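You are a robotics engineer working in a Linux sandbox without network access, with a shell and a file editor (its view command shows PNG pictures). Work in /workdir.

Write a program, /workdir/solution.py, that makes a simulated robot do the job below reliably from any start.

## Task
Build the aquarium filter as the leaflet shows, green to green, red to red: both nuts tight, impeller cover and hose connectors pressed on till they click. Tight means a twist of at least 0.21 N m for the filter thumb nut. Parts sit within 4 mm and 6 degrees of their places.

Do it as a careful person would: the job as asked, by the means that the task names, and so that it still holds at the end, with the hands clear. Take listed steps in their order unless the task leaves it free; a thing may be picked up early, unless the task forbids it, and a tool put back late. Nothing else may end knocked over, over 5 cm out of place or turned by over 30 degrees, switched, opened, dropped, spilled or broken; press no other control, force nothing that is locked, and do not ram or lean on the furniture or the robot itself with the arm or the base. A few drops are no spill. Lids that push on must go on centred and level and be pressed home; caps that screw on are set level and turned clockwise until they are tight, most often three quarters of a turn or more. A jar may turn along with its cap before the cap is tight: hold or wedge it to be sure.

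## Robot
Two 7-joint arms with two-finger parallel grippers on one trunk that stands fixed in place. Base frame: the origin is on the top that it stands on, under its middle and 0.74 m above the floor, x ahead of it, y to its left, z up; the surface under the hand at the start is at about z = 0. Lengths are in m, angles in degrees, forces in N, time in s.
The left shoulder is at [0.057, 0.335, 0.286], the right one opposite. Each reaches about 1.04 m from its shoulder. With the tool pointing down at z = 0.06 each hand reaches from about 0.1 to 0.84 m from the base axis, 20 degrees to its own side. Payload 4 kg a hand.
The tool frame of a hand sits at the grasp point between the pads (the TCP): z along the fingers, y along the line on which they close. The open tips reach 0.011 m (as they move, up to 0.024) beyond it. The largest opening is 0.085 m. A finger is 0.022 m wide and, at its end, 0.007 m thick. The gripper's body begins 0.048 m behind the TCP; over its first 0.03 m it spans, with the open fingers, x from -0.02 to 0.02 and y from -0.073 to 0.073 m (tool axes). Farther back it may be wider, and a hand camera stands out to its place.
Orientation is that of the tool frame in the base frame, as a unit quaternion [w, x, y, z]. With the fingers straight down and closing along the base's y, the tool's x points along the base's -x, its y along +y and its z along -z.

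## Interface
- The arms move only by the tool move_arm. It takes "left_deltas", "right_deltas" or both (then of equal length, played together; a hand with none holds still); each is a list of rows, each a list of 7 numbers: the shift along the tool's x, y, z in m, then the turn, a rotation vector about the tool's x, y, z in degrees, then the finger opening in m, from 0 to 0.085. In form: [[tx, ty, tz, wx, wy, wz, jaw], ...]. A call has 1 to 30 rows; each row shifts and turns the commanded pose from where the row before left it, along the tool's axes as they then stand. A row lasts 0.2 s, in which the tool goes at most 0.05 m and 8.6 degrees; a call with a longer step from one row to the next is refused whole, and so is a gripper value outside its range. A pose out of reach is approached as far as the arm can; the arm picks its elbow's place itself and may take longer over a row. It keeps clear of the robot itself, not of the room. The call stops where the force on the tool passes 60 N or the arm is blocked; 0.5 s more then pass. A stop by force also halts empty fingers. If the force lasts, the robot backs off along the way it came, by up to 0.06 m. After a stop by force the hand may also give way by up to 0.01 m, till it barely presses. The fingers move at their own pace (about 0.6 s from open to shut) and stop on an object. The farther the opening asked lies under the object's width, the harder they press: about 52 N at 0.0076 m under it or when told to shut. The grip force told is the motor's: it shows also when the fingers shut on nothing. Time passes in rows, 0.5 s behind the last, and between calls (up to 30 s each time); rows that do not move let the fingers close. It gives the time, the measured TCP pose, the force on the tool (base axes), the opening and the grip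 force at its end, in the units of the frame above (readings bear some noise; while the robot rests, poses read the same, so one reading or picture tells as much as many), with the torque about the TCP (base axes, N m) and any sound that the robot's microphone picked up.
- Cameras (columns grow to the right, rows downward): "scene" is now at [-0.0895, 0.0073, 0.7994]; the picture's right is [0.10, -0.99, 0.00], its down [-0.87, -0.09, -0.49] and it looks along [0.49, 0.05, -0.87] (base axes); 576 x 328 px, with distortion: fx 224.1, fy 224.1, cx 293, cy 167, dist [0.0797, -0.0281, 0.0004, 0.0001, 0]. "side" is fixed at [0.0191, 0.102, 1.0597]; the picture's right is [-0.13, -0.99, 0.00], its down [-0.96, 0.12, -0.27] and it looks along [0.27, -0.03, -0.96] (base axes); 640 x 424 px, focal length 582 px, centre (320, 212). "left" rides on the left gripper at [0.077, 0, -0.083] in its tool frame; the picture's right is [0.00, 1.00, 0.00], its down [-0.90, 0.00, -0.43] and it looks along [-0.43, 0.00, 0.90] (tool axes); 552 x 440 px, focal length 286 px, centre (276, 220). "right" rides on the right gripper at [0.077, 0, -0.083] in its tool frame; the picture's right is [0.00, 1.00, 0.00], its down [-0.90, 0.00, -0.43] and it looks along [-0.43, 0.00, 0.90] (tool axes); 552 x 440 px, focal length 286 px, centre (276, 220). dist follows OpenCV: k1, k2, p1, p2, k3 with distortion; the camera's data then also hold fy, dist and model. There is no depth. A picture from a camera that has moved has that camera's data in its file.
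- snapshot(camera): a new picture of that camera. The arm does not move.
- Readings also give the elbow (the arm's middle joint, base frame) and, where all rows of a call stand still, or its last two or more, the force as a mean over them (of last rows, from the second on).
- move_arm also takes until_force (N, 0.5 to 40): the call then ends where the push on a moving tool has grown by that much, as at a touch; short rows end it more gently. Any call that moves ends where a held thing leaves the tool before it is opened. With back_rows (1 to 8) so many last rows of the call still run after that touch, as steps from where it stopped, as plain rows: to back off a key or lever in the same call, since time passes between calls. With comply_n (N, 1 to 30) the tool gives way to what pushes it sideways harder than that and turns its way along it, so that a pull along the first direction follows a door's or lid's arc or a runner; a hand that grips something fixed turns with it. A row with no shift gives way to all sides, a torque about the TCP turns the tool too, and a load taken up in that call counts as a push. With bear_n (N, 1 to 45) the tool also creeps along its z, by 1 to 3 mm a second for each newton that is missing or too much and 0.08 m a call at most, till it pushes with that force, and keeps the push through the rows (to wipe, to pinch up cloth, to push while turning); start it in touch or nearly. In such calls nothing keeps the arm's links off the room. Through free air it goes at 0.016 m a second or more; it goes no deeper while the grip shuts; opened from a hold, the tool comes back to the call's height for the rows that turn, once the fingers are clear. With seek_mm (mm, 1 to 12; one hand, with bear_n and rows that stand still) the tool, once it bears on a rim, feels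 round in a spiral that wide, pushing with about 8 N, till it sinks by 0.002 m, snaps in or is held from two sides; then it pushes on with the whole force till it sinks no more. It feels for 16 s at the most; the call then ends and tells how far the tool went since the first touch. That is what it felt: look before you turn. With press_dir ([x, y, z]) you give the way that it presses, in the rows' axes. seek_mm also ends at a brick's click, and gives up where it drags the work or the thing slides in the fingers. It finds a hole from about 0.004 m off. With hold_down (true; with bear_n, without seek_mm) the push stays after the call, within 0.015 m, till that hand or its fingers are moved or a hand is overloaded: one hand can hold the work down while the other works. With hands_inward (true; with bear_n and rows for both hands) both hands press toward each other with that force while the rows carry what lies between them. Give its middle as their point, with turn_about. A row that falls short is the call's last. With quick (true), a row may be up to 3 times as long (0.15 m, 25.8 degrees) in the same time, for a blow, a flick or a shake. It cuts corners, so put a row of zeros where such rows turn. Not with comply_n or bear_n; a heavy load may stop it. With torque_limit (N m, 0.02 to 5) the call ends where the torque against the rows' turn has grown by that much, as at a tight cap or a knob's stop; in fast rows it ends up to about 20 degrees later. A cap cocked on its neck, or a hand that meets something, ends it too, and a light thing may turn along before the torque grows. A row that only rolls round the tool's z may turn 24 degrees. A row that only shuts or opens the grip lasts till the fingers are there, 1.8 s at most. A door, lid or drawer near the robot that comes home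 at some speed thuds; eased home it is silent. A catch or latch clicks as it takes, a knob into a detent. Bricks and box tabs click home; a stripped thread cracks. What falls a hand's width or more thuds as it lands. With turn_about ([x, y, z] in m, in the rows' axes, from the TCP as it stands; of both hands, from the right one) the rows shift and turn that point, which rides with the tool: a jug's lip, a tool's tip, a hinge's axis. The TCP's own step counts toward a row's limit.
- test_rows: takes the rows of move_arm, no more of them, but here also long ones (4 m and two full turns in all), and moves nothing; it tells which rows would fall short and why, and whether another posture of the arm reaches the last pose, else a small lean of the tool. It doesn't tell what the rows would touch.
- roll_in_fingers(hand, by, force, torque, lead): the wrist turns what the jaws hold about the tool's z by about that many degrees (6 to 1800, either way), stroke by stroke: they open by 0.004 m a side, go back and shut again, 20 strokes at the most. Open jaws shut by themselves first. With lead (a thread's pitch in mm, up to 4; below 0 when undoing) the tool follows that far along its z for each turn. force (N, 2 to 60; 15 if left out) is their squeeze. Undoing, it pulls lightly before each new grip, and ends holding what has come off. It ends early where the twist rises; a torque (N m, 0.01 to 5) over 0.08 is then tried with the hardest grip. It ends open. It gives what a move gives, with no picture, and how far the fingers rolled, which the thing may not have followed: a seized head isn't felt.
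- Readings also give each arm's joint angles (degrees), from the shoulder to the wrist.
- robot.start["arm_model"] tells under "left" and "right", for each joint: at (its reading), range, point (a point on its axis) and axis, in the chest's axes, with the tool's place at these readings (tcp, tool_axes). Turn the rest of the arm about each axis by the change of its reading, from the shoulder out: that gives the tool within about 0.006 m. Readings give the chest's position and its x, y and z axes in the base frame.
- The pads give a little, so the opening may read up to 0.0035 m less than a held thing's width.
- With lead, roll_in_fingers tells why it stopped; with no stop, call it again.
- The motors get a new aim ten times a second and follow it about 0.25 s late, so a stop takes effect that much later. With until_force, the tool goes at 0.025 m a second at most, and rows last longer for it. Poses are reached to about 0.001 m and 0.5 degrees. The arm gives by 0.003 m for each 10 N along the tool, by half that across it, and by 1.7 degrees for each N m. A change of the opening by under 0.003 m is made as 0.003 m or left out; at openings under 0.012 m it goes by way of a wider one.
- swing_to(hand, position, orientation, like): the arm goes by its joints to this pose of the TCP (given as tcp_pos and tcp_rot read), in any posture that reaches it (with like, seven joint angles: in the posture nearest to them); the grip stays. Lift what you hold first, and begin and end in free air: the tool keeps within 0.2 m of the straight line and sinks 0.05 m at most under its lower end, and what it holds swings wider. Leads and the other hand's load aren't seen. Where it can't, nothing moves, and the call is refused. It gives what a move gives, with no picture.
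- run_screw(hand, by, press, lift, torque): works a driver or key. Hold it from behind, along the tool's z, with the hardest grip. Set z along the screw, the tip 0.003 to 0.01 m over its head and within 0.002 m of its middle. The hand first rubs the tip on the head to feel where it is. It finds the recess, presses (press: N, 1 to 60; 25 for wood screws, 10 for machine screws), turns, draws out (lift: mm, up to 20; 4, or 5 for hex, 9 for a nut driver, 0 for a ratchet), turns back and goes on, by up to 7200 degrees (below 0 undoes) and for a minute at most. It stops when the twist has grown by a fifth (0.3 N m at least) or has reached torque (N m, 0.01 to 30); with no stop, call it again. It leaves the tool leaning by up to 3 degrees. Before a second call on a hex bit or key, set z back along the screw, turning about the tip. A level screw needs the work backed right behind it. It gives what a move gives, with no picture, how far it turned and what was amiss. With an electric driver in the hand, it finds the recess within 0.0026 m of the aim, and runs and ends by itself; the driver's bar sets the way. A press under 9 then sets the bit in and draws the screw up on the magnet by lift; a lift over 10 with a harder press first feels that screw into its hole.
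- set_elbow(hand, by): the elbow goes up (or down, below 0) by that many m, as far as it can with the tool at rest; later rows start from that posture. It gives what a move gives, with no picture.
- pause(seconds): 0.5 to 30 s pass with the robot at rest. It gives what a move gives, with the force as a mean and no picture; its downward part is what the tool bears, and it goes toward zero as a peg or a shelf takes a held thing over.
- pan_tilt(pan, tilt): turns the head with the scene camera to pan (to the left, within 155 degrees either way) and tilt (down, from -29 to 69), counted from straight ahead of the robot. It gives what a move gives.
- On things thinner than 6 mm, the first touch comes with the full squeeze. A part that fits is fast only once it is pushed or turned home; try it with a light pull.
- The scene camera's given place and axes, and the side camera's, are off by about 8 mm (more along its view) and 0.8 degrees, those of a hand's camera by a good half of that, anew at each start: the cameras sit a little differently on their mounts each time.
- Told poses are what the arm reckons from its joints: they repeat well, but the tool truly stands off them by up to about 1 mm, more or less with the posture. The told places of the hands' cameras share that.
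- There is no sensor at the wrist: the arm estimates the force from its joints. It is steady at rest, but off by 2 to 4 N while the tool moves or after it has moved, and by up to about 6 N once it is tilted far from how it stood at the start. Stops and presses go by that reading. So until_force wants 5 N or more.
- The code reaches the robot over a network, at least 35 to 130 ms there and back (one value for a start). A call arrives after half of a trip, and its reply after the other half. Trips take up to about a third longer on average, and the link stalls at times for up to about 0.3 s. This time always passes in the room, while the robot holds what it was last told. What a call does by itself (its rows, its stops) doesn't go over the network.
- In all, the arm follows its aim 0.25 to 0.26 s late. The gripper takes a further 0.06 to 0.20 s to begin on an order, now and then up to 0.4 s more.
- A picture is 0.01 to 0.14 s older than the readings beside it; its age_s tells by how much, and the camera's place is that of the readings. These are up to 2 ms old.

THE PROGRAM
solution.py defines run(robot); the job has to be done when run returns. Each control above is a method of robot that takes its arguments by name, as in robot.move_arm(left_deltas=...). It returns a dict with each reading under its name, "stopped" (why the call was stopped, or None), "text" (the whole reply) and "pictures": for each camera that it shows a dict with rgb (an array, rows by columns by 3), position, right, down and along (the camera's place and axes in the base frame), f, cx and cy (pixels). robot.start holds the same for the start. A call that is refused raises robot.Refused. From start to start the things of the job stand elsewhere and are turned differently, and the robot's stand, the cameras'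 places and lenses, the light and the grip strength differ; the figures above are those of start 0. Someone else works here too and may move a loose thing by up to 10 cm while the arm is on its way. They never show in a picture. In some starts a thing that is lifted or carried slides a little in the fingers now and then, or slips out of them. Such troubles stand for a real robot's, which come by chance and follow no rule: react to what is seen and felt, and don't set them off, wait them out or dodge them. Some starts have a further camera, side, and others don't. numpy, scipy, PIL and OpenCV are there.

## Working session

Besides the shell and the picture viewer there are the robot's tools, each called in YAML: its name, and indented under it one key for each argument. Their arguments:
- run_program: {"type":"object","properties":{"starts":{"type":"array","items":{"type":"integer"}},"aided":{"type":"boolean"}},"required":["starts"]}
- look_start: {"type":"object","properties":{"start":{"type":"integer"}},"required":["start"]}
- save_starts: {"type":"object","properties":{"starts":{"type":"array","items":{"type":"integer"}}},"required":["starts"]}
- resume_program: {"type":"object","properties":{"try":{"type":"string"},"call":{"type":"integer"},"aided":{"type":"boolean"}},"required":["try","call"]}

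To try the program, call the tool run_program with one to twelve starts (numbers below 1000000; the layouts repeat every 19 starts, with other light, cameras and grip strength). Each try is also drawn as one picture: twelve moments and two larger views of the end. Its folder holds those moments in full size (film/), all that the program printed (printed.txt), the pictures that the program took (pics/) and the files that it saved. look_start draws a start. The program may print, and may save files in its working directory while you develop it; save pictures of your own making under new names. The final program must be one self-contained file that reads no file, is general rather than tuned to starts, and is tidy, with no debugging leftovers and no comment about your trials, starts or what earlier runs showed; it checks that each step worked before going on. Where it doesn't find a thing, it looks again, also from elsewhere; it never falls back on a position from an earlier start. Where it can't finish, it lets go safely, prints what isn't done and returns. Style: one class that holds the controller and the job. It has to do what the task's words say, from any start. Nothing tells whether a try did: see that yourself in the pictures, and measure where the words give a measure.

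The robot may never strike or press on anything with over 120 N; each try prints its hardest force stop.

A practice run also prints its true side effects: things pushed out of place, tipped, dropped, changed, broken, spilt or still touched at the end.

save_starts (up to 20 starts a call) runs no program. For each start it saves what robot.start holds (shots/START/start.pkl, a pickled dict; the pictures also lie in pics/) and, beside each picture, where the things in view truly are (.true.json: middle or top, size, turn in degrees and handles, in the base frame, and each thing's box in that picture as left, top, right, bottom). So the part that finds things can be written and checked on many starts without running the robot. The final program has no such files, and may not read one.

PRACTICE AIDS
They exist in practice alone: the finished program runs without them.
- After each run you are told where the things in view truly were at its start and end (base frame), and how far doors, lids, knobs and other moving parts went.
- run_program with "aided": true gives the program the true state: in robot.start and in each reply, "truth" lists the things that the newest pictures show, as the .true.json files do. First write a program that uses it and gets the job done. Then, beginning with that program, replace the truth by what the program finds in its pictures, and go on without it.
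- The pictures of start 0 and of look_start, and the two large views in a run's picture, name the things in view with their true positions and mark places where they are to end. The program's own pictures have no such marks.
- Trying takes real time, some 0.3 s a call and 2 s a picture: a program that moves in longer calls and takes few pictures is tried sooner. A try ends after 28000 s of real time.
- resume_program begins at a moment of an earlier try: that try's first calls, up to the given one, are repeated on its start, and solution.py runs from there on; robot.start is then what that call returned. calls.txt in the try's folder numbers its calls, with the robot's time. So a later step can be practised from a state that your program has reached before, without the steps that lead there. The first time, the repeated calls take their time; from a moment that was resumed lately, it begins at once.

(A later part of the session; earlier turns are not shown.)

```bash
cd /workdir && cat src/i_job.py
```

```text
    # ------------------------------------------------------------ choosing grips and places

    def picks(self, part, frame, grips_to_try):
        """For each hand and grip, the easiest way to take a part that lies at this pose."""
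        ways, level = [], turn(Z, heading(frame[2])) if part.sort.round and abs(frame[2, 2]) < 0.9 else LEVEL
        for hand, grip in itertools.product(HANDS, grips_to_try):
            frames = [frame @ twin for twin in part.sort.twins]
            tools = [frame @ grip.frame] if grip.rough else [twin @ level @ grip.frame for twin in frames]
            tools = [backed(tool, max(0, MM - lowest(gripper(grip.width), tool))) for tool in tools]
            for gap, squeezed in ((min(OPEN, grip.width + 0.018), 0), (min(OPEN, grip.width + 0.008), 4)):
                cost, k = self.easiest(hand, tools, gap, part)
                if k is not None:
                    cost += squeezed + grip.lean / 15 * grip.fits + 200 * grip.drop + 0.5 * (hand != self.hand)
                    ways.append(Record(cost=cost, part=part, hand=hand, grip=grip, gap=gap, twin=part.sort.twins[k],
                                       hold=inverse(tools[k]) @ frames[k], score=0, slid=0, sure=not grip.rough,
                                       entered=False, setbacks=0))
                    break
        return sorted(ways, key=lambda way: way.cost)

    def placing(self, way, frames):
        """Cost and number of the pose at which a held part is easiest to let go."""
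        tools = [frame @ inverse(way.hold) for frame in frames]
        return self.easiest(way.hand, tools, min(OPEN, way.grip.width + 0.007), way.part)

    def seating(self, way, seat):
        """Cost of putting a part in with this hold, and its seat turned the easiest way."""
        seats = [seat @ twin for twin in way.part.sort.upright]
        cost, k = self.placing(way, [self.filter.frame @ raised(turned, way.grip.drop or 0.002) for turned in seats])
        return (cost, seats[k]) if way.grip.fits and k is not None else (np.inf, None)

    def direct_way(self, part, frame, seat):
        """The easiest way to take a part so that it can go straight into the filter, if there is one."""
        ways = self.picks(part, frame, [grip for grip in part.sort.grips if grip.fits])
        costs = [way.cost + self.seating(way, seat)[0] for way in ways]
        return ways[np.argmin(costs)] if np.isfinite(costs).any() else None

    def free_spots(self, part):
        """Places on the table with room round them: the roomiest and nearest first, those close to the robot last."""
        balls = np.r_[self.things(part), self.mast(), self.pedestals()]
        room = (cdist(self.spots, balls[::3, :2]) - balls[::3, 3]).min(1) - min(part.sort.size, 0.045)
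        worth = (np.minimum(room, 0.08) - 0.1 * np.linalg.norm(self.spots - part.frame[:2, 3], axis=1)
                 + 0.4 * np.minimum(self.spots[:, 0], 0.24))
        chosen = []
        for k in np.argsort(-worth):
            if room[k] > 0.01 and all(np.linalg.norm(self.spots[k] - spot) > 0.05 for spot in chosen + self.shunned):
                chosen.append(self.spots[k])
        return chosen[:25]

    def roomy(self, part, frames):
        """Those of the poses at which a part keeps clear of everything else."""
        rooms = clearance(part.sort.form, frames, np.r_[self.things(part), self.mast(), self.pedestals()])
        return [frame for frame, room in zip(frames, rooms) if room > 0.008]

    def any_place(self):
        """A free pose on the table for the held part, lying as it lay when it was taken."""
        part, held = self.load.part, self.load.taken @ self.load.hold
        lie = pose(*-carry(held, part.sort.middle)[:2], -carry(held, part.sort.skin)[:, 2].min()) @ held
        for spot in self.free_spots(part):
            frames = self.roomy(part, [pose(*spot) @ turn(Z, yaw) @ lie for yaw in ALL_ROUND])
            k = self.placing(self.load, [raised(frame, 0.01) for frame in frames])[1]
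            if k is not None:
                return frames[k]
        raise RuntimeError(f'there is no place to set the {part.name} down')

    def stopover(self, ways, seat):
        """One of the ways, and a pose on the table from which the part can go in, or else can be stood up."""
        part, ways = ways[0].part, [way for way in ways if way.cost < ways[0].cost + 7]
        righting = [grip for grip in part.sort.grips if points_down(grip.frame)]

        def laid(way, rest):
            level = turn(Z, 90 - heading(way.hold[1])) if part.sort.round else LEVEL
            tools = [rest @ twin @ level @ inverse(way.hold) for twin in part.sort.twins]
            return [tool @ way.hold for tool in tools if points_down(tool) and lowest(gripper(way.gap, True), tool) > 0][:1]

        def leads_on(frame):
            ways_up = self.picks(part, frame, righting) if frame[2, 2] < 0.9 else []
            return any(way.cost < 4 and laid(way, LEVEL) for way in ways_up) or self.direct_way(part, frame, seat)

        spots = self.free_spots(part)
        for rest in part.sort.rests[:1 if part.frame[2, 2] > 0.9 else None]:
            lies = [(way, lie) for way in ways for lie in laid(way, rest)][:4]
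            for spot, (way, lie) in itertools.product(spots, lies):
                frames = self.roomy(part, [pose(*spot) @ turn(Z, yaw) @ lie for yaw in ALL_ROUND])
                for _ in range(1 if rest[2, 2] > 0.9 else 6):
                    cost, k = self.placing(way, [raised(frame, 0.003) for frame in frames])
                    if cost > 5:
                        break
                    if leads_on(frames[k]):
                        return way, frames[k]
                    del frames[k]
        return None, None

    # ------------------------------------------------------------ taking and leaving

    def grasp(self, way):
        """Goes down to a part by sight and closes on it. For one that lies flat, the fingertips first feel for the table."""
        part, grip = way.part, way.grip
        part.frame = part.frame @ way.twin

        def goal(height):
            return backed(part.frame @ inverse(way.hold), height)

        self.jaw[way.hand] = way.gap
        self.travel(way.hand, goal(0))
        for height, shift in ((0.07, 0.003), (0.025, 0.0012)):
            self.move(goal(height))
            self.track(part, self.look(), shift)
        self.move(goal(0.022))
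        met = self.feel(goal(0), 0.004, 8)
        part.lost = met and gap_between(self.tool(), goal(0))[0] > 0.003
        self.expect(not part.lost, f'the fingers met something over the {part.name}')
        if balls_on(part)[:, 2].max() < 0.01:
            self.feel(raised(self.aim, -0.01), MM, 6)
            way.hold = inverse(self.tool()) @ part.frame
        self.set_jaw(grip.width - grip.squeeze)
        self.load, way.taken = way, self.aim
        self.expect(self.grasps(), f'the fingers missed the {part.name}')

    def pick(self, way):
        """Takes a part and lifts it. One that slides far in the fingers meanwhile is put back."""
        self.grasp(way)
        way.entered = bool(self.glide(raised(self.aim, 0.03), 0.005, until_force=7 if way.part.sort.round else 15))
        self.expect(not way.entered, f'the {way.part.name} does not come up')
        if way.sure:
            self.check_load(self.look())
        if way.slid > 0.013:
            self.glide(raised(self.aim, way.slid - 0.03), MM, until_force=6)
            self.let_go()
            raise RuntimeError(f'the {way.part.name} slides in the fingers')

    def let_go(self):
        """Opens the fingers just clear of the part and draws them up off it."""
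        load, self.load = self.load, None
        load.part.frame = self.tool() @ load.hold
        self.set_jaw(max(self.felt('finger_gap'), load.grip.width) + 0.007)
        self.move(raised(self.aim, 0.03), 0.01)
        self.jaw[self.hand] = OPEN
        self.move(raised(self.aim, 0.03))

    def set_down(self, frame=None):
        """Puts the held part on the table, at a pose or on any free place. Where its hold is in doubt, the hand feels its way."""
        load, frame = self.load, self.any_place() if frame is None else frame
        self.shunned.append(frame[:2, 3])
        self.travel(load.hand, frame @ inverse(load.hold))
        if load.sure:
            self.move(raised(frame, 0.04) @ inverse(load.hold))
            self.check_load(self.look())
            self.move(raised(frame, 0.005) @ inverse(load.hold), 0.01)
        depth = 0.009 if load.sure else lowest(gripper(self.felt('finger_gap')), self.aim) - 0.002
        self.glide(raised(self.aim, -depth), MM if load.sure else 0.003, until_force=6)
        self.let_go()
        load.part.frame, load.part.lost = frame, not load.sure
        self.find(load.part)

    # ------------------------------------------------------------ putting in

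    def over(self, seat, height):
        """Tool pose that holds the part at a height over its seat."""
        return self.filter.frame @ raised(seat, height) @ inverse(self.load.hold)

    def height_over(self, seat):
        return (inverse(self.filter.frame @ seat) @ self.tool() @ self.load.hold)[2, 3]

    def line_up(self, seat):
        """Brings the part close over its seat, going by pictures that show both."""
        entry, planned = self.load.part.sort.entry, self.over(seat, 0)
        self.travel(self.load.hand, planned)
        for height in (0.035, 0.009, 0.009, 0.009, 0.009):
            if gap_between(planned, self.over(seat, 0))[1] > 35:
                break
            self.move(self.over(seat, entry + height))
            view = self.look()
            self.check_load(view)
            self.track(self.filter, view, 0.002 if height > 0.01 else 0.001)
            shift, turned = gap_between(self.aim, self.over(seat, entry + height))
            if height < 0.01 and shift < 0.0015 and turned < 1.2:
                return self.move(self.over(seat, entry + 0.005))
        raise RuntimeError(f'the {self.load.part.name} does not keep still')

    def lower(self, seat, height, pace, force):
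        """Lowers the part to a height over its seat, or till it meets something; tells whether it did."""
        way = self.height_over(seat) - height
        return way > 0 and self.feel(raised(self.aim, -way), pace, force)

    def wriggle(self, depth=0.002):
        """Feels for the way on where the part has caught on an edge; a soft one is taken out instead.

        Dragging swivels a part in the fingers, so it is first set down anew all round, and only a short one is dragged.
        """
        def sunk():
            return self.tool()[2, 3] < caught[2, 3] - depth

        part, caught = self.load.part, self.aim
        self.expect(part.sort.form is not FOAM, f'the {part.name} catches')
        for step, way in itertools.product((0.001, 0.0017) if part.sort.round else (0.0015, 0.003), (180, 0, 60, 240, 120, 300)):
            self.move(raised(pose(*step * (self.filter.frame @ turn(Z, way))[:2, 0]) @ caught, 0.004))
            self.feel(raised(self.aim, -0.01), MM, 5)
            if sunk():
                return
        if part.sort.entry < 0.06:
            self.move(raised(caught, 0.002))
            self.bear(8, -Z, seek_mm=3.5)
            self.glide(raised(self.aim, -0.004), MM, until_force=5)
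        self.expect(sunk(), f'the {part.name} catches')

    def enter(self, seat):
        """Gets the part past the mouth of its seat."""
        part, self.load.entered = self.load.part, True
        self.lower(seat, part.sort.entry - 0.007, MM, 6)
        short = self.height_over(seat) - (part.sort.entry - 0.003)
        if short > 0:
            self.wriggle(min(0.002, short + MM))
        part.rolled = 0

    def slide_in(self, seat):
        """Lowers a loose part to its seat, or as near to it as the hand can go."""
        part, drop = self.load.part, self.load.grip.drop
        for _ in range(3):
            if self.lower(seat, max(drop, 0.005), 0.003, 9) and self.height_over(seat) > max(drop, 0.005) + 0.003:
                self.wriggle()
        self.lower(seat, drop or -0.002, 0.0008, 6)
        self.expect(self.height_over(seat) < 0.3 * part.sort.entry, f'the {part.name} sticks')

    def press_home(self, seat):
        """Presses harder and harder, holding the part straight over its seat, till it clicks or is all the way down."""
        part = self.load.part
        self.lower(seat, -0.002, MM, 6)
        axis = self.over(seat, 0)[:2, 3]
        centre = axis + np.clip(self.tool()[:2, 3] - axis, -MM, MM)
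        for force in (10, 15, 20, 25, 30, 35, 40, 45, 45):
            if not part.fast:
                self.bear(force, self.push_line(), np.clip(centre - self.tool()[:2, 3], -MM, MM))
        part.fast |= self.height_over(seat) < 0.0015
        self.ease()
        self.expect(part.fast, f'the {part.name} does not click')

    def roll(self, by, torque):
        stopped = self.call('roll_in_fingers', hand=self.hand, by=by, force=15, torque=torque, lead=math.copysign(PITCH, by))
        self.aims[self.hand], self.jaw[self.hand] = self.tool(), self.felt('finger_gap')
        self.load.part.rolled += math.copysign(self.reading['fingers rolled'], by)
        return stopped

    def screw_tight(self, seat):
        """Keeps the fingers centred on the stud and turns the nut till it is tight. One that binds early is undone."""
        nut, grip = self.load.part, self.load.grip
        self.set_jaw(grip.width + 0.008)
        height, stopped = max(0, self.height_over(seat)), None
        self.load.hold = inverse(grip.frame)
        for _ in range(6):
            self.move(self.over(seat, height * np.clip(1 - nut.rolled / THREAD, 0, 1) + MM))
            if stopped:
                break
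            stopped = self.roll(1800, TIGHT)
        twisted = 'torque' in str(stopped)
        nut.fast = twisted and nut.rolled > 0.8 * THREAD
        if not nut.fast:
            while twisted and nut.rolled > -180 and not self.roll(-900, 2 * TIGHT):
                pass
            self.set_jaw(grip.width - grip.squeeze)
            raise RuntimeError('the nut does not run down')

    def standing_in(self, part, seat):
        """How far a part's middle is from its place in the filter, and the seat turned as the part now stands."""
        sits = inverse(self.filter.frame) @ part.frame
        off = carry(sits, part.sort.middle) - carry(seat, part.sort.middle)
        return off, pose(*seat[:3, 3]) @ turn(Z, heading(sits[:3, 0]))

    def started(self, part, seat):
        """Whether a part that was let go already stands in the mouth of its seat."""
        off = self.standing_in(part, seat)[0]
        return math.hypot(*off[:2]) < 0.005 and off[2] < part.sort.entry - 0.0015 and abs(part.frame[2, 2]) > 0.98

    def confirm(self, part, seat, leeway):
        """Looks whether a loose part sits in its place, by the leeway too high at most."""
        view = self.look()
        self.track(self.filter, view, 0.002)
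        found = in_seat(part.sort, self.filter.frame @ seat, self.sight(view, part))
        part.lost = found is None
        self.expect(found, f'the {part.name} is not in its place')
        part.frame = found.frame
        off = self.standing_in(part, seat)[0]
        self.expect(math.hypot(*off[:2]) < 0.0035 and off[2] < leeway and angle(part.frame[:3, 2], Z) < 5,
                    f'the {part.name} is not home')

    # ------------------------------------------------------------ the job

    def cramp(self, frame):
        """How awkward it is to get a hand straight down to the seats of the round parts, with the case at this pose."""
        costs = []
        for name, x, z in LEAFLET:
            sort = KINDS[name]
            if sort.round:
                goals = [frame @ pose(x * MM, 0, z * MM) @ twin @ sort.grips[0].frame for twin in sort.upright]
                costs.append(min(self.easiest(hand, goals, OPEN / 2, self.filter)[0] for hand in HANDS))
        return max(costs)

    def slide_case(self, rank):
        """Slides the case a little way, once and while it is empty, to a pose that ranks lower; tells whether it did."""
        if self.slid or sum(part.name == 'grid' for part in self.parts) < 2:
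            return False
        frames = [pose(*turn(Z, way)[:2, 0] * shift) @ self.filter.frame @ turn(Z, yaw)
                  for way in ALL_ROUND for shift in (0.015, 0.04) for yaw in (0, -12, 12)]
        frames = [frame for frame in self.roomy(self.filter, frames) if rank(frame) < rank(self.filter.frame) - 0.005]
        ways = self.picks(self.filter, self.filter.frame, self.filter.sort.grips)
        for frame, way in itertools.product(sorted(frames, key=rank)[:8], ways):
            if self.placing(way, [frame])[0] < 6 and self.cramp(frame) < 6:
                self.grasp(way)
                self.move(at_height(frame @ inverse(way.hold), self.aim[2, 3]), 0.002)
                self.slid = True
                self.let_go()
                self.track(self.filter, self.look(), 0.003)
                return True
        return False

    def turn_head(self, part):
        """Turns the mast's plate off a part close by, if nothing stands in its sweep; tells whether it did."""
        (pan, tilt), place = self.reading['head pan, tilt'], part.frame[:2, 3]
        goal = float(np.clip(heading(place) - math.copysign(90, place[1]), -80, 80))
        if np.linalg.norm(place) > 0.16 or abs(goal - pan) < 10:
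            return False
        sweep = np.concatenate([mast(turned) for turned in np.linspace(pan, goal, 10)])
        sweep, things = sweep[abs(sweep[:, 2] - 0.1) < MM], self.things()
        if (cdist(things[:, :3], sweep[:, :3]) - sweep[:, 3]).min() < 0:
            return False
        self.call('pan_tilt', pan=goal, tilt=min(tilt, 60))
        return True

    def any_way(self, part, limit):
        """The easiest way to take a part just to move it, if there is one that costs less than the limit."""
        ways = self.picks(part, part.frame, part.sort.grips)
        if not ways or ways[0].cost > AWKWARD:
            ways += self.picks(part, part.frame, rough_grips(part))
        return min((way for way in ways if way.cost < limit), key=lambda way: way.cost, default=None)

    def move_aside(self, part, limit=np.inf):
        """Puts a part on another, free place; tells whether a hand could take it."""
        way = self.any_way(part, limit)
        if way:
            self.shunned.append(part.frame[:2, 3])
            self.pick(way)
            self.set_down()
        return bool(way)

    def blockers(self, part):
        """The fewest of a part's nearest neighbours that have to go before a hand can take it with ease."""
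        parts = self.parts
        near = sorted((other for other in self.standing(part) if other.name not in ('case', 'stand', 'grid')),
                      key=lambda other: apart(other, part))[:3]
        for group in [*([other] for other in near), near]:
            self.parts = [other for other in parts if all(other is not gone for gone in group)]
            way, self.parts = self.any_way(part, AWKWARD), parts
            if way:
                return group
        return []

    def make_way(self, part):
        """Frees a part that its grips hardly get at: from the mast's plate, by a rough grip, or from what stands by it."""
        def nearness(frame):
            return -min(0.09, apart(Record(sort=self.filter.sort, frame=frame), part))

        freed = (self.turn_head(part) or self.move_aside(part, AWKWARD) or any(map(self.move_aside, self.blockers(part)))
                 or self.slide_case(nearness) or self.move_aside(part))
        part.vague |= not freed
        self.expect(freed, f'no hand can take the {part.name}')

    def shut_in(self, part):
        """Whether no hand could take a part once the filter is closed."""
        closed = with_part(self.filter.sort, KINDS['lid'], pose(z=RIM))
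        parts, self.parts = self.parts, [Record(sort=closed, frame=self.filter.frame, lost=False)]
        takeable = any(way.cost < AWKWARD for grip in part.sort.grips for way in self.picks(part, part.frame, [grip]))
        self.parts = parts
        return not takeable

    def make_room(self):
        """Brings all seats of the case within the hands' reach, and the last parts away from close by it."""
        self.find(self.filter)
        if self.cramp(self.filter.frame) > 6:
            self.slide_case(self.cramp)
        for part in [part for part in self.parts if part.name in ('nut', 'red connector', 'green connector')]:
            for _ in range(4):
                if self.load:
                    self.set_down()
                self.find(part)
                if not self.shut_in(part):
                    break
                self.make_way(part)

    def fetch(self, part, seat):
        """Gets the part into a hand so that it can go in, by way of the table if need be; gives its turned seat."""
        for _ in range(7):
            self.find(self.filter)
            if self.load:
                turned = self.seating(self.load, seat)[1]
                if turned is not None:
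                    return turned
                self.set_down(self.stopover([self.load], seat)[1])
            self.find(part)
            way = self.direct_way(part, part.frame, seat)
            if way and (way.cost < 2 * AWKWARD or part.name == 'grid'):
                self.pick(way)
                continue
            ways = self.picks(part, part.frame, part.sort.grips)
            way, frame = self.stopover(ways, seat) if ways and ways[0].cost < 2 * AWKWARD else (None, None)
            if way:
                self.pick(way)
                self.set_down(frame)
            else:
                self.make_way(part)
        raise RuntimeError(f'the {part.name} cannot be taken so that it goes in')

    def bring(self, part, seat):
        """Has the part held in the mouth of its seat; gives the seat, turned to suit the hold."""
        if self.load and self.load.part is not part:
            self.set_down()
        self.find(self.filter)
        if not self.load:
            self.find(part)
            way = self.started(part, seat) and self.direct_way(part, part.frame, seat)
            if way:
                self.grasp(way)
                way.entered = True
                self.track(self.filter, self.look(), 0.002)
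                return self.standing_in(part, seat)[1]
        seat = self.fetch(part, seat)
        self.line_up(seat)
        self.enter(seat)
        return seat

    def install(self, part, seat):
        """Puts a part in and checks it: by its click, by its twist, or by touch and sight."""
        part.seat = seat
        if not part.fast:
            seat = self.bring(part, seat)
            finish = self.press_home if part.name in SNAP_ON else self.screw_tight if part.name == 'nut' else self.slide_in
            finish(seat)
            bottomed = self.height_over(seat) < 0.003 and self.felt('finger_force') > 10
            self.let_go()
            if not part.fast:
                self.confirm(part, seat, 0.007 if bottomed else 0.0035)
        off, turned = self.standing_in(part, seat)
        self.parts = [other for other in self.parts if other is not part]
        self.tried, self.barred, self.shunned = [], [], []
        self.filter.sort = with_part(self.filter.sort, part.sort, seat if part.fast else pose(*off[:2]) @ turned)

    def get_clear(self):
        """After a setback, sorts out what is still in the hand and backs off. What is held fast is let go."""
        self.call('pause', seconds=1.0)
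        self.aims[self.hand] = self.tool()
        self.ease()
        load = self.held
        if load and not load.part.fast and not self.grasps():
            load.part.frame, load.part.lost, self.load = self.tool() @ load.hold, True, None
        elif load and load.entered:
            load.entered = False
            if load.part.fast or self.glide(raised(self.aim, load.part.sort.entry + 0.01), 0.002, until_force=6):
                self.let_go()
        if not self.held:
            self.glide(at_height(self.aim, max(self.aim[2, 3], TRAVEL_HEIGHT)), 0.015)
            self.set_jaw(OPEN)

    def recover(self, thorough):
        """Gets clear, puts down a part whose hold is in doubt or keeps failing, and looks what has changed."""
        self.get_clear()
        if self.load:
            self.load.setbacks += 1
            if self.load.setbacks > 2 or not self.load.sure:
                self.set_down()
        elif thorough:
            for part in self.parts:
                part.lost |= part.seat is not None and not part.fast
            self.survey()
        elif self.cameras.keys() == set(HANDS):
            self.look_round(self.aim[:3, 3])
        for part in self.missing():
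            self.find(part)

    def persist(self, step, *arguments, tries=TRIES):
        """Tries a step till it has worked; tells whether it did."""
        for attempt in range(tries):
            try:
                if self.setback:
                    self.recover(thorough=attempt % 4 == 3)
                step(*arguments)
            except (RuntimeError, self.robot.Refused) as trouble:
                self.setback = trouble
            else:
                self.setback = None
                return True
        return False

    def get_ready(self):
        for self.hand in HANDS:
            self.glide(at_height(self.aim, SURVEY_HEIGHT))
        self.survey()

    def build(self):
        todo = list(LEAFLET)
        if self.persist(self.get_ready):
            self.persist(self.make_room, tries=4)
            for name, x, z in LEAFLET:
                part = min((part for part in self.parts if part.name == name), key=lambda part: part.lost)
                if not self.persist(self.install, part, pose(x * MM, 0, z * MM)):
                    break
                todo.pop(0)
        if todo:
            print(f'Stopped: {self.setback}. Not fitted: {", ".join(name for name, _, _ in todo)}.')
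        self.finish()

    def finish(self):
        """Sets down what is still held and takes the hand away."""
        try:
            if self.load:
                self.get_clear()
            if self.load:
                self.set_down()
            self.glide(raised(self.aim, 0.08))
        except (RuntimeError, self.robot.Refused) as trouble:
            print(f'The hand could not be cleared: {trouble}.')
```

```bash
cd /workdir && cat src/f_parts.py; cat tools/hold4.py
```

```text
# ---------------------------------------------------------------- the parts and their places

def grips(width, tip, squeeze, leans, yaws=(0,), fits=True, base=LEVEL, drop=0):
    """Ways to hold a part, each with the tool's pose in the part's frame.

    The fingers close on the width, by squeeze more than that, and reach down to the height tip over the base (all in
    mm). They lean about the line on which they close. With a grip that fits, the part can go into the filter,
    though it may have to drop the last mm of its way.
    """
    made = []
    for yaw, lean in itertools.product(yaws, sorted({sign * lean for lean in leans for sign in (1, -1)})):
        corner = BITE * abs(math.cos(math.radians(lean))) + 11 * MM * abs(math.sin(math.radians(lean)))
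        pinch = base @ turn(Z, yaw) @ pose(z=tip * MM + corner) @ turn(Y, lean)
        made.append(Record(frame=pinch @ pose(z=fingertip(width * MM) - BITE) @ DOWN, width=width * MM,
                           squeeze=squeeze * MM, lean=abs(lean), fits=fits, drop=drop * MM, rough=False))
    return made


def rough_grips(part):
    """Grips from all round on the top of a part however it lies. It may shift in them, so they only serve to move it."""
    made = []
    for yaw in range(0, 180, 15):
        points = carry(turn(Z, -yaw) @ part.frame, part.sort.skin)
        points = points[points[:, 2] > points[:, 2].max() - 0.03]
        low, high = points.min(0), points.max(0)
        base = inverse(part.frame) @ turn(Z, yaw) @ pose(*(low + high)[:2] / 2, low[2])
        width = round((high - low)[1] / MM)
        if width * MM < OPEN - 0.008:
            made += grips(width, 3, width, (0, 15, 30, 45, 60), (0, 180), False, base)
    return [Record(**{**vars(grip), 'rough': True}) for grip in made]


def overturned(middle):
    return pose(z=2 * middle[2]) @ turn(Y, 180)


def kind(form, colours, marks=(), tilts=(LEVEL,), yaws=(0,), holds=(), entry=0):
    """A sort of part: how it looks, how it can lie, and how it is held.

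    Marks are colours with the shapes that show them. Turned by the yaws it looks the same, and a plain box does so
    upside down too. Entry is how far (mm) over its seat it first meets the filter.
    """
    rim = np.concatenate([outline(solid, 0.002)[:, 0] for solid in form.solids])
    middle, upright = (rim.min(0) + rim.max(0)) / 2, [turn(Z, yaw) for yaw in yaws]
    twins = upright + [twin @ overturned(middle) for twin in upright if len(form.solids) == 1]
    rests = [pose(*-carry(tilt, middle)[:2], -carry(tilt, rim)[:, 2].min()) @ tilt for tilt in tilts]
    return Record(form=form, skin=skin(form), middle=middle, size=np.linalg.norm((rim - middle), axis=1).max(),
                  colours=colours, marks=[Record(colours=shown, form=mark, skin=skin(mark)) for shown, mark in ((colours, form), *marks)],
                  rests=rests, upright=upright, twins=twins, round=len(yaws) > 2, grips=holds, entry=entry * MM)


def with_part(sort, part, seat):
    """The filter's kind once a part sits in it."""
    added = [Record(**{**vars(solid), 'frame': seat @ solid.frame}) for solid in part.form.solids]
    return kind(shape(*sort.form.solids, *added, step=3), sort.colours | part.colours)


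def medium(form, colours, thickness, tip, squeeze):
    return kind(form, colours, tilts=(LEVEL, turn(Y, 90), turn(X, 90)), yaws=(0, 180), entry=90,
                holds=grips(78.7, tip, squeeze, (0, 15, 30, 45)) + grips(78.7, 60, squeeze, (60, 90), fits=False)
                + grips(thickness, 65, min(squeeze, 10), (0, 30, 45, 60, 90), [90], False))


def lid_grips():
    """The lid would hide the case from a camera that leans over it, so such grips only serve to move it."""
    holds = grips(43, 38, 7, (0, 15, 30, 45), (90, 270))
    for grip in holds:
        grip.fits = grip.frame[2, 0] < 0.01
    return holds


def connector(colours, mark):
    by_barbs, by_socket = grips(15, 23.8, 10, [0]), grips(23.6, 1.5, 4, (20, 40, 50, 60, 80, 100, 120), fits=False)
    by_ends = grips(48, -6, 4, (0, 15), (90, 270), False, pose(z=24 * MM) @ turn(Y, 90))
    return kind(CONNECTOR, colours, [(mark, CONNECTOR)], (LEVEL, turn(Y, 101)), ALL_ROUND, by_barbs + by_socket + by_ends, 10.5)


ALL_ROUND = range(0, 360, 30)
TUMBLING = (20, 35, 45, 55, 75, 90, 105, 120, 135)
KINDS = {
    'case': kind(CASE, PALE | DARK,
                 holds=[grip for y in (-43, 43) for grip in grips(4, 52, 4, (0, 20), (0, 180), False, pose(-25 * MM, y * MM))]),
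    'lid': kind(LID, DARK | RED | GREEN, [(RED, shape(drum((36, 38), 16, 58))), (GREEN, shape(drum((36, 38), 16, -58)))],
                (LEVEL, turn(X, 90), turn(X, -90)), holds=lid_grips(), entry=50),
    'carbon cartridge': medium(CARBON, ORANGE, 30.4, 70, 3),
    'blue foam': medium(FOAM, BLUE, 38.8, 66, 20),
    'black foam': medium(FOAM, DARK, 38.8, 66, 20),
    'stand': kind(STAND, TEAL | PALE | DARK, [(TEAL, shape(block((5, 65), 48, (0, 5))))]),
    'grid': kind(GRID, PALE | DARK, tilts=(LEVEL, turn(Y, 90)), yaws=(0, 180), entry=64,
                 holds=grips(80, 70, 3, (0, 15, 30, 45)) + grips(80, 70, 3, [30], drop=12) + grips(80, 50, 3, (60, 90), fits=False)),
    'cover': kind(COVER, PALE, tilts=[turn(Y, tilt) for tilt in (0, 90, 138, 180)], yaws=ALL_ROUND, entry=9,
                  holds=grips(16, 21.5, 6, [0]) + grips(44, 1.5, 4, TUMBLING, fits=False)),
    'nut': kind(NUT, PALE, tilts=[turn(Y, tilt) for tilt in (0, 90, 180)], yaws=ALL_ROUND, entry=14,
                holds=grips(27, 4, 4, [0]) + grips(27, 1.5, 4, TUMBLING, fits=False)),
    'impeller': kind(IMPELLER, YELLOW | DARK, [(YELLOW, shape(drum((28, 43), 12)))],
                     [turn(Y, tilt) for tilt in (0, 76, 180)], range(0, 360, 60),
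                     grips(26, 36, 2.5, [0], drop=2) + grips(28, 20, 5, TUMBLING, fits=False)
                     + grips(14, 1.5, 4, (75, 90, 105), fits=False), entry=36),
    'red connector': connector(RED | ORANGE, RED),
    'green connector': connector(GREEN, GREEN),
}
STAND_SLOTS = [pose(x * MM, 0, 5 * MM) for x in (-50, -5, 5, 50)]
LEAFLET = [('impeller', 71, 32.5), ('cover', 71, 60.5), ('grid', 1.4, 6), ('grid', -52.3, 6), ('carbon cartridge', 24, 6),
           ('blue foam', -25.4, 6), ('black foam', -77.7, 6), ('lid', 0, 70), ('nut', 110, 106), ('nut', -110, 106),
           ('red connector', 58, 106.7), ('green connector', -58, 106.7)]


def near_by(sort, frame, views, shift):
    """Fits a standing part that should be within the shift of a pose, but may have been pushed farther."""
    close = match(sort, frame, views, play(sort, frame, shift, 0.0006))
    starts = [pose(*0.012 * np.array(step)) @ frame for step in itertools.product((-1, 0, 1), repeat=2)]
    rough = max((match(sort, start, views, play(sort, start, 0.005), 24) for start in starts), key=lambda found: found.worth)
    far = match(sort, rough.frame, views, play(sort, rough.frame, 0.001, 0.0006))
    return far if far.worth > close.worth + 0.05 and far.count > 0.8 * close.count else close


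def in_fingers(load, views, slides, swivels):
    """Fits a held part, starting from downward slides and from swivels between the fingers; small changes are preferred.

    One picture hardly shows depth, so the part is taken not to slide sideways.
    """
    sort, tool = load.part.sort, views[0].tool
    if sort.form is FOAM:
        half = np.where(np.abs(load.hold[1, :3]) > 0.7, views[0].gap / 2 - 0.0003, FOAM.halves[0]) / MM - 0.3
        sort = Record(**{**vars(sort), 'form': shape(block(*half, pose(*sort.middle)), step=3)})
    pinch = pose(z=fingertip(load.grip.width) - BITE)
    before, down = inverse(pinch) @ load.hold, -tool[2, :3]
    doubt = block_diag([0.002 * down, 0.0002 * Y, 0.0001 * np.cross(down, Y)], *np.radians([0.3, 2.5, 0.5]))

    def fitted(slide, swivel):
        start = pose(*slide * down) @ turn(Y, swivel) @ before
        found = fit(sort.form, tool @ pinch @ start, views, doubt @ adjoint(inverse(start)).T, 14)
        change = twist_of(inverse(tool @ pinch) @ found.frame @ inverse(before))
        found.slide, found.swivel, found.fill = change[:3] @ down, math.degrees(change[4]), fill(sort, found.frame, views)
        found.worth = (found.score + (found.fill - halo(sort, found.frame, views)) / 3
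                       - 3 * abs(found.slide) - abs(found.swivel) / 250)
        return found

    best = max(itertools.starmap(fitted, itertools.product(slides, swivels)), key=lambda found: found.worth)
    return fitted(best.slide, best.swivel)


def seat_fits(sort, seat, views):
    """Fits of a part at all heights at which it can stick over its seat."""
    starts = [raised(seat, height) for height in np.arange(0, sort.entry + 0.008, 0.005)]
    return [match(sort, start, views, play(sort, start, 0.0004 if sort.round else 0.001, 0.0012), 8) for start in starts]


def in_seat(sort, seat, views):
    """The best fit of a part in or over its seat; the seat itself is preferred."""
    fits = seat_fits(sort, seat, views)
    for found in fits:
        found.worth -= 0.1 * (found.frame[2, 3] > seat[2, 3] + 0.003)
    return best_of(fits)


def raised(frame, height):
    return pose(z=height) @ frame


def backed(tool, height):
    """A tool pose raised so that fingers on either side of a part slide off it, however they slant."""
    up = Z - tool[2, 1] * tool[:3, 1]
    return pose(*min(height, 0.05) * up[:2] / max(up[2], 0.5), height) @ tool


def at_height(frame, height):
    return raised(frame, height - frame[2, 3])


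def beads(points, radius):
    """Balls (x, y, z, radius) strung closely along a line through the points."""
    string = np.concatenate([np.linspace(a, b, 2 + int(np.linalg.norm(np.subtract(b, a)) / 0.02))
                             for a, b in itertools.pairwise(points)])
    return np.c_[string, np.full(len(string), radius)]


def balls_on(part):
    return np.pad(carry(part.frame, part.sort.skin), ((0, 0), (0, 1)))


def apart(part, other):
    return cdist(balls_on(part), balls_on(other)).min()


def mast(pan):
    """Balls that fill the mast: its foot, the plate on that, and the leaning pole, which turn with the head."""
    plate, pole = carry(turn(Z, pan), [[(-0.11, 0, 0.1), (0.055, 0, 0.1)], [(0, 0, 0.1), (-0.12, 0, 0.8)]])
    return np.r_[beads([0 * Z, 0.04 * Z], 0.058), beads([0.05 * Z, 0.08 * Z], 0.04), beads(plate, 0.028), beads(pole, 0.025)]


def clearance(form, frames, balls):
    """How far the shape keeps from the balls, at each of its poses."""
    if not len(frames):
        return np.zeros(0)
    swept = np.concatenate([carry(frame, form.corners) for frame in frames])
    for axis in (1, 0, 2):
        balls = balls[abs(balls[:, axis] - np.clip(balls[:, axis], swept[:, axis].min(), swept[:, axis].max())) < balls[:, 3] + 0.04]
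    low, high, gaps = form.corners.min(0), form.corners.max(0), []
    for frame in frames:
        local = carry(inverse(frame), balls[:, :3])
        near = (np.maximum(low - local, local - high).max(1) - balls[:, 3]) < 0.04
        gaps.append((distance(form, local[near]) - balls[near, 3]).min(initial=0.04))
    return np.array(gaps)


def map_cells(points):
    """Rows and columns of the table's map under the points."""
    cells = np.clip((points[..., :2] - MAP_CORNER) / CELL, 0, np.subtract(MAP_SIZE, 1)).astype(int)
    return cells[..., 1], cells[..., 0]


def relief(balls, berth):
    """Map of how high the balls reach within a berth round each cell."""
    tops = np.zeros(MAP_SIZE[::-1], np.float32)
    np.maximum.at(tops, map_cells(balls), balls[:, 2] + balls[:, 3])
    return cv2.dilate(tops, cv2.getStructuringElement(cv2.MORPH_ELLIPSE, (2 * round(berth / CELL) + 1,) * 2))


def arc(start, goal, bulge, yaw):
    """Poses at height zero on a bulging way from one pose to another, turning by the yaw about the vertical."""
    way = (goal - start)[:2, 3]
    aside = bulge * np.array([-way[1], way[0]]) / (np.linalg.norm(way) + 1e-9)
    facing = pose(rotation=start[:3, :3])
    tipping = twist_of(inverse(turn(Z, yaw) @ facing) @ pose(rotation=goal[:3, :3]))
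    count = int(np.clip(max((np.linalg.norm(way) + abs(bulge)) / 0.022, gap_between(start, goal)[1] / 7, abs(yaw) / 7), 2, 26))
    return [pose(*start[:2, 3] + share * way + 4 * share * (1 - share) * aside) @ turn(Z, share * yaw) @ facing
            @ nudge(share * tipping) for share in np.linspace(0, 1, count + 1)]


def lowest(form, frame):
    return carry(frame, form.corners)[:, 2].min()


def repeats(visits, hand, goal):
    """How many of the visits brought this hand to much the same pose."""
    return sum(other == hand and np.less(gap_between(goal, earlier), (0.03, 25)).all() for other, earlier in visits)


def points_down(tool, slant=0.25):
    """Whether a tool pose reaches down steeply enough, with its fingers closing along a line of this slant at most."""
    return tool[2, 2] < -0.42 and abs(tool[2, 1]) < slant
# replays check_load on logged carries of the big parts: old vs new error
from hold1 import *
for run in sorted(sum([glob.glob('/workdir/runs/%s*'%a) for a in sys.argv[1:]],[])):
    st=pickle.load(open(run+'/state.pkl','rb')); b=FilterBuilder(Record(start=st['start'])); b.cameras=st['cameras']; b.grasps=lambda:True
    for C in carries(run):
        name,hold,grip,_=C[0]['load']; part=Record(name=name,sort=KINDS[name],frame=None,lost=False); L=b.load=Record(part=part,hold=hold,grip=grip,score=0,slid=0,hand=C[0]['hand']); rows=[]
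        if 'foam' not in name: continue
        for i,d in enumerate(C):
            t=true_centre(d)
            if 'held' not in d or not t: continue
            v=Record(**d); v.image=cv2.imdecode(v.image,1).astype(np.float32); b.parts=[part]+[Record(name=n,sort=KINDS[n],frame=f,lost=False) for n,f in v.others]; b.develop(v)
            E=lambda f:(carry(f,part.sort.middle)-t['centre'])@v.tool[:3,:3]/MM
            try: b.check_load(v); x=''
            except RuntimeError: x='!'
            rows.append((v.n,E(d['held']),E(part.frame),L.score,x))
        if rows and max(np.abs(np.r_[r[1],r[2]]).max()+9*bool(r[4]) for r in rows)>3.5: print(run[-3:],name[:4],' '.join('#%d %.0f>(%.1f %.0f)s%.2f%s'%(r[0],r[1][2],r[2][0],r[2][2],*r[3:]) for r in rows),flush=True)
```

```bash
cd /workdir && cat src/g_builder.py
```

```text
# ---------------------------------------------------------------- the robot and its job

class FilterBuilder:
    """Drives the two arms and builds the filter. A setback raises RuntimeError, and the step is tried again."""

    def __init__(self, robot):
        self.robot, self.reading = robot, robot.start
        self.chains = {hand: arm_chain(robot.start['arm_model'][hand], robot.start['chest position']) for hand in HANDS}
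        self.aims = {hand: self.tool(hand) for hand in HANDS}
        self.jaw = {hand: OPEN for hand in HANDS}
        self.cameras = {}
        self.hand, self.load = 'right', None
        self.parts = [Record(name=name, sort=sort, frame=None, seat=None, lost=True, vague=False, fast=False, rolled=0)
                      for name, sort in KINDS.items() for _ in range(2 if name in ('grid', 'nut') else 1)]
        self.filter, self.slid, self.setback = self.parts[0], False, None
        self.clutter = np.zeros((0, 4))
        self.table, self.spots = np.ones(MAP_SIZE[::-1], bool), np.zeros((0, 2))
        self.arms = {hand: np.r_[self.pedestals(), self.parked_arm(OTHER[hand])] for hand in HANDS}
        self.tried, self.barred, self.shunned, self.searches = [], [], [], 0

    # ------------------------------------------------------------ controller

    @staticmethod
    def expect(condition, trouble):
        if not condition:
            raise RuntimeError(trouble)

    def call(self, control, **arguments):
        self.reading = getattr(self.robot, control)(**arguments)
        if self.load and self.load.part.name in SNAP_ON:
            self.load.part.fast |= any(word in str(self.reading.get('heard')) for word in ('snap', 'click'))
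        return self.reading['stopped']

    def tool(self, hand=None):
        hand = hand or self.hand
        w, x, y, z = self.reading[hand + '_tcp_rot']
        return pose(*self.reading[hand + '_tcp_pos'], Rotation.from_quat([x, y, z, w]).as_matrix())

    def joints(self, hand):
        return np.array(self.reading[hand + '_joint angles'])

    def felt(self, name):
        return self.reading[f'{self.hand}_{name}']

    @property
    def aim(self):
        """The commanded pose of the working hand, which the rows of its next call start from."""
        return self.aims[self.hand]

    @property
    def held(self):
        """The load, if it is in the working hand."""
        return self.load if self.load and self.load.hand == self.hand else None

    def follow(self, goal):
        shift, turned = gap_between(goal, self.tool())
        self.aims[self.hand] = goal if shift < 0.0025 and turned < 1.2 else self.tool()

    def glide(self, goal, pace=0.035, via=(), **options):
        """Moves the tool straight to the goal, by the pace (m) a row at most; tells why it stopped short, if it did."""
        start, rows = self.aim, []
        for here, there in itertools.pairwise([start, *via, goal]):
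            shift, turned = gap_between(here, there)
            rows += rows_between(here, there, max(1, math.ceil(max(shift / pace, turned / 7.5) - 1e-6)), self.jaw[self.hand])
        for first in range(0, len(rows), 30):
            stopped = self.call('move_arm', **{self.hand + '_deltas': rows[first:first + 30]}, **options)
            if 'left the tool' in str(stopped) and self.grasps() and not via:
                self.aims[self.hand] = self.tool()
                return self.glide(goal, pace, **options)
            if stopped:
                twist, got = twist_of(inverse(start) @ goal), (inverse(start) @ self.tool())[:3, 3]
                goal = start @ nudge(twist * (got @ twist[:3]) / (twist[:3] @ twist[:3] + 1e-12))
                break
        self.follow(goal)
        return stopped

    def can_pass(self, poses):
        """Whether the arm can lead the tool through the poses from where it is."""
        rows = [rows_between(here, there, 1, self.jaw[self.hand])[0] for here, there in itertools.pairwise([self.aim, *poses])]
        return 'short' not in self.robot.test_rows(**{self.hand + '_deltas': rows})['text']

    def arrive(self, goal):
        """Checks that the hand got to the goal. Where it falls short, it does not go again."""
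        if gap_between(goal, self.tool())[0] > 0.004:
            self.barred += self.tried[-1:]
            raise RuntimeError('the hand fell short')

    def move(self, goal, pace=0.035):
        """Moves all the way, and downward with care. After a press the arm's aim lies under the tool, hence the second go."""
        guard = {'until_force': 12} if goal[2, 3] < self.aim[2, 3] - 0.005 else {}
        for _ in range(2):
            stopped = self.glide(goal, pace, **guard)
            self.expect(not stopped, stopped)
            if gap_between(goal, self.tool())[0] < 0.004:
                break
        self.arrive(goal)

    def feel(self, goal, pace, force):
        """Moves till the push has grown by the force; tells whether it met something."""
        stopped = self.glide(goal, pace, until_force=force)
        self.expect('left the tool' not in str(stopped), stopped)
        if not stopped:
            self.arrive(goal)
        return bool(stopped)

    def push_line(self):
        """The way to push so as to press straight down: inward, as the arm bows outward under the load."""
        return -(turn(Z, heading(self.aim[:3, 3] - self.chains[self.hand].points[0])) @ turn(Y, BOWING))[:3, 2]

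    def bear(self, force, way, shift=(0, 0), **options):
        """Pushes with a force for a while, after a level shift."""
        jaw = self.jaw[self.hand]
        rows = rows_between(self.aim, pose(*shift) @ self.aim, 1, jaw) + rows_between(LEVEL, LEVEL, 4, jaw)
        self.call('move_arm', **{self.hand + '_deltas': rows}, bear_n=force, press_dir=(way @ self.aim[:3, :3]).tolist(), **options)
        self.aims[self.hand] = self.tool()

    def ease(self):
        """Takes back a push that the arm still keeps up."""
        for _ in range(3):
            if self.felt('wrist_force')[2] > 5:
                self.glide(pose(*-GIVE * self.felt('wrist_force')[2] * self.push_line()) @ self.aim)

    def set_jaw(self, gap):
        self.jaw[self.hand] = float(np.clip(gap, 0, OPEN))
        self.glide(self.aim)

    def grasps(self):
        return self.felt('finger_force') > 1.5 and self.felt('finger_gap') > 0.002

    def swing(self, joints, splits):
        """Swings to a posture, halving a refused way so many times at most; tells whether the arm got there."""
        goal = forward(self.chains[self.hand], joints)[0]
        x, y, z, w = Rotation.from_matrix(goal[:3, :3]).as_quat().tolist()
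        try:
            stopped = self.call('swing_to', hand=self.hand, position=goal[:3, 3].tolist(), orientation=[w, x, y, z],
                                like=joints.tolist())
        except self.robot.Refused:
            halfway = (self.joints(self.hand) + joints) / 2
            return splits > 0 and self.swing(halfway, splits - 1) and self.swing(joints, splits - 1)
        self.follow(goal)
        self.expect(not stopped, stopped)
        return True

    # ------------------------------------------------------------ keeping clear

    def mast(self):
        return mast(self.reading['head pan, tilt'][0])

    def pedestals(self):
        return np.concatenate([beads([chain.points[0] * (1, 1, 0), chain.points[1]], ARM_RADIUS) for chain in self.chains.values()])

    def parked_arm(self, hand):
        joints, room = postures(self.chains[hand], [PARKING[hand]])
        tool, places = forward(self.chains[hand], joints[0, room[0].argmax()])
        return np.r_[beads([*places[1::2], tool[:3, 3]], ARM_RADIUS), [[*places[1], SHOULDER_RADIUS]]]

    def body(self, hand):
        """Balls that fill the robot's frame and the other arm where it is parked."""
        return np.r_[self.mast(), self.arms[hand]]

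    def standing(self, but=None):
        """The parts whose places are known, save the one in the hand."""
        return [part for part in self.parts if not part.lost and part is not but and not (self.load and part is self.load.part)]

    def things(self, but=None):
        """Balls that stand for all that is on the table; the filter counts even while it is out of sight."""
        parts = self.standing(but)
        if self.filter.lost and self.filter.frame is not None:
            parts.append(self.filter)
        return np.concatenate([self.clutter, *map(balls_on, parts)])

    def stances(self, hand, goals, rise):
        """For each goal and posture, the joint angles so far over it and how awkward it is to go down from there."""
        joints, room = postures(self.chains[hand], [raised(goal, height) for goal in goals for height in (0, rise)])
        links = forward(self.chains[hand], joints)[1][..., 3:6:2, :]
        forearm = np.linspace(links[..., 0, :], links[..., 1, :], 5)
        body = self.body(hand)
        body = body[np.linalg.norm(body[:, :2] - self.chains[hand].points[0, :2], axis=1) > 0.02]
        spare = (cdist(forearm.reshape(-1, 3), body[:, :3]) - body[:, 3]).min(1).reshape(forearm.shape[:-1]).min(0)
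        cost = (np.where(room > 3, np.maximum(25 - room, 0) / 10, np.inf) + np.abs(ELBOW_SWINGS) / 60
                + np.abs(joints[..., [0, 2, 6]]).sum(-1) / 400 + np.maximum(0.11 - spare, 0) * 60)
        return joints[1::2], cost.reshape(len(goals), 2, -1).max(1)

    def easiest(self, hand, goals, gap, but=None, rise=0.17):
        """Cost and number of the tool pose that is easiest to go down to with this opening."""
        numbers = [k for k, goal in enumerate(goals) if points_down(goal, 0.58) and not repeats(self.barred, hand, goal)]
        best = (np.inf, None)
        if numbers:
            costs = self.stances(hand, [goals[k] for k in numbers], rise)[1].min(1)
            costs += [4 * repeats(self.tried, hand, goals[k]) ** 2 + 12 * abs(goals[k][2, 1]) for k in numbers]
            whole, balls = gripper(gap, True), np.r_[self.things(but), self.body(hand)]
            for cost, k in sorted(zip(costs, numbers)):
                if cost + 1 < best[0] and lowest(whole, goals[k]) > 0:
                    room = clearance(whole, [backed(goals[k], share * rise) for share in (0, 0.12, 0.3, 0.6, 1)], balls).min()
                    if room > 0.0007:
                        best = min(best, (cost + 0.02 / min(room, 0.02), k))
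        return best

    def travel(self, hand, goal):
        """Gets the other arm out of the way and brings the hand straight over the goal."""
        self.park(OTHER[hand])
        self.hand = hand
        self.tried.append((hand, goal))
        self.cross(goal)

    def park(self, hand):
        if gap_between(self.tool(hand), PARKING[hand])[0] > 0.02:
            self.hand = hand
            self.cross(PARKING[hand])

    def swept(self):
        """The shapes that move with the working hand, each with its pose on the tool."""
        load = [(self.load.part.sort.form, self.load.hold)] if self.held else []
        return [(gripper(self.jaw[self.hand], True), LEVEL), *load]

    def keeps_off_robot(self, path):
        """Whether hand and load keep clear of the robot on a way, or at least as clear as at its ends."""
        rooms = (clearance(form, path @ hold, self.body(self.hand)) for form, hold in self.swept())
        return all(room.min() > min(0.02, room[0], room[-1]) - MM for room in rooms)

    def passes(self, joints):
        """Whether a swing to a posture keeps hand and load off the table, all that stands on it, and the robot."""
        path, balls = forward(self.chains[self.hand], np.linspace(self.joints(self.hand), joints, 30))[0], self.things()
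        return all(min(lowest(form, frame) for frame in path @ hold) > 0.07
                   and clearance(form, path @ hold, balls[balls[:, 2] > 0.04]).min() > 0.03
                   for form, hold in self.swept()) and self.keeps_off_robot(path)

    def vault(self, goal, splits=0):
        """Rises and swings over the goal, in the easiest posture that a clear way leads to; tells whether one did."""
        for height in TRAVEL_HEIGHT + np.arange(5) * 0.04:
            if self.aim[2, 3] < height - 0.002:
                stopped = self.glide(at_height(self.aim, height))
                self.expect(not stopped, stopped)
            (ends,), (cost,) = self.stances(self.hand, [goal], max(0, height - goal[2, 3]))
            cost = cost + np.abs(ends - self.joints(self.hand)).sum(1) / 600
            for k in np.argsort(cost)[:min(4, np.isfinite(cost).sum())]:
                if self.passes(ends[k]) and self.swing(ends[k], splits):
                    return True
        return False

    def routes(self, goal):
        """Ways to a pose straight over the goal that follow the heights of what stands below, the lowest and shortest first.

        Loose parts get a wide berth, as someone may have moved them since they were seen.
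        """
        loose = [balls_on(part) for part in self.standing(self.filter) if part.sort.grips]
        tops = np.maximum(relief(self.things(), 0.028), relief(np.concatenate([np.zeros((0, 4)), *loose]), 0.1))
        tops += 0.02 if self.held and self.held.sure else 0.08
        points = np.concatenate([carry(hold, np.r_[form.corners, skin(form, 0.015)]) for form, hold in self.swept()])
        least = (heading(goal[:3, 1]) - heading(self.aim[:3, 1]) + 180) % 360 - 180
        yaws, routes = [yaw for yaw in (least - 360, least, least + 360) if abs(yaw) < 330], []
        for yaw, bulge in itertools.product(yaws, (0, 0.08, -0.08, 0.2, -0.2, 0.35, -0.35)):
            flat = arc(self.aim, goal, bulge, yaw)
            if min(frame[0, 3] for frame in flat) < min(0.15, self.aim[0, 3], goal[0, 3]) - 0.02:
                continue
            swept = np.array([carry(frame, points) for frame in flat])
            heights = ndimage.maximum_filter1d((tops[map_cells(swept)] - swept[..., 2]).max(1), 3)
            heights[-1] = max(heights[-1], goal[2, 3])
            for floor in (0, TRAVEL_HEIGHT):
                route = np.array([raised(frame, max(height, floor)) for frame, height in zip(flat, heights)])
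                places = np.array([self.aim, *route, goal])[:, :3, 3]
                steps = np.linalg.norm(np.diff(places, axis=0), axis=1)
                routes.append((steps @ (0.05 + (places[1:, 2] + places[:-1, 2]) / 2) + abs(yaw) / 1e4, route))
        return [route for _, route in sorted(routes, key=lambda pair: pair[0])]

    def convey(self, goal):
        """Glides over the goal by the best route that keeps off the robot and that the arm can go; tells whether one did."""
        for route in self.routes(goal):
            if self.keeps_off_robot(route) and self.can_pass([*route, goal]):
                stopped = self.glide(route[-1], 0.025, list(route[:-1]))
                self.expect(not stopped, stopped)
                return gap_between(route[-1], self.tool())[0] < 0.01
        return False

    def reaches(self, goal):
        """Takes the hand over the goal if one move can. A load is kept low."""
        first, second = (self.convey, self.vault) if self.held else (self.vault, self.convey)
        return first(goal) or second(goal) or self.vault(goal, 2)

    def cross(self, goal):
        """Brings the hand straight over the goal, by way of the open room ahead of where it starts and ends if need be."""
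        def ahead(frame):
            return pose(0.35 - frame[0, 3]) @ at_height(frame, max(frame[2, 3], TRAVEL_HEIGHT))

        arrived = (self.reaches(goal) or self.convey(ahead(self.aim)) and self.reaches(goal)
                   or self.reaches(ahead(goal)) and self.reaches(goal))
        self.expect(arrived, f'the {self.hand} hand finds no way')
```

```bash
cd /workdir/tools && export OMP_NUM_THREADS=1 && cat ed.py && time python3 hold4.py 030 027
```

```text
def sub(f,a,b,n=1):
    f='/workdir/'+f; s=open(f).read(); assert s.count(a)>=1,(f,a); open(f,'w').write(s.replace(a,b) if n==0 else s.replace(a,b,n))
def between(f,a,b,new):
    f='/workdir/'+f; s=open(f).read(); i=s.index(a); j=s.index(b,i+1) if b else len(s); open(f,'w').write(s[:i]+new+s[j:])
154 blac #312 -17>(-1.3 1)s0.73 #320 -9>(0.9 -1)s0.42 #323 10>(27.6 17)s0.49 #416 4>(35.2 17)s0.39
155 blac #265 1>(-1.2 0)s0.62 #270 1>(3.7 0)s0.56 #273 1>(3.7 -0)s0.54
156 blac #349 2>(-0.9 1)s0.00! #352 2>(-1.9 1)s0.00!
160 blac #357 -4>(-0.4 -2)s0.58 #362 5>(-0.5 0)s0.59
163 blue #364 -22>(2.5 -1)s0.55 #369 -8>(1.5 -1)s0.61 #372 1>(0.9 -2)s0.63 #375 1>(1.5 -2)s0.63
164 blac #271 -25>(-1.4 1)s0.69 #276 -15>(-0.3 0)s0.71 #279 -9>(0.0 1)s0.64 #282 2>(0.1 0)s0.70 #285 3>(0.1 1)s0.68
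165 blue #377 2>(0.3 1)s0.62 #382 4>(-0.1 0)s0.66 #385 -1>(0.5 0)s0.66
165 blac #408 2>(0.3 0)s0.69 #413 -1>(-0.2 1)s0.62 #416 -13>(0.1 -0)s0.58
168 blue #239 4>(-0.2 -1)s0.64 #244 5>(-0.3 -0)s0.68 #247 5>(-0.4 -0)s0.68
168 blac #271 4>(-1.4 -0)s0.63 #276 1>(-0.5 -1)s0.48 #279 2>(-0.6 -0)s0.53
169 blac #268 3>(-1.1 -1)s0.69 #273 5>(-0.9 -1)s0.63 #276 7>(-0.4 -1)s0.64
real	0m18.500s
user	0m16.648s
sys	0m1.300s
```

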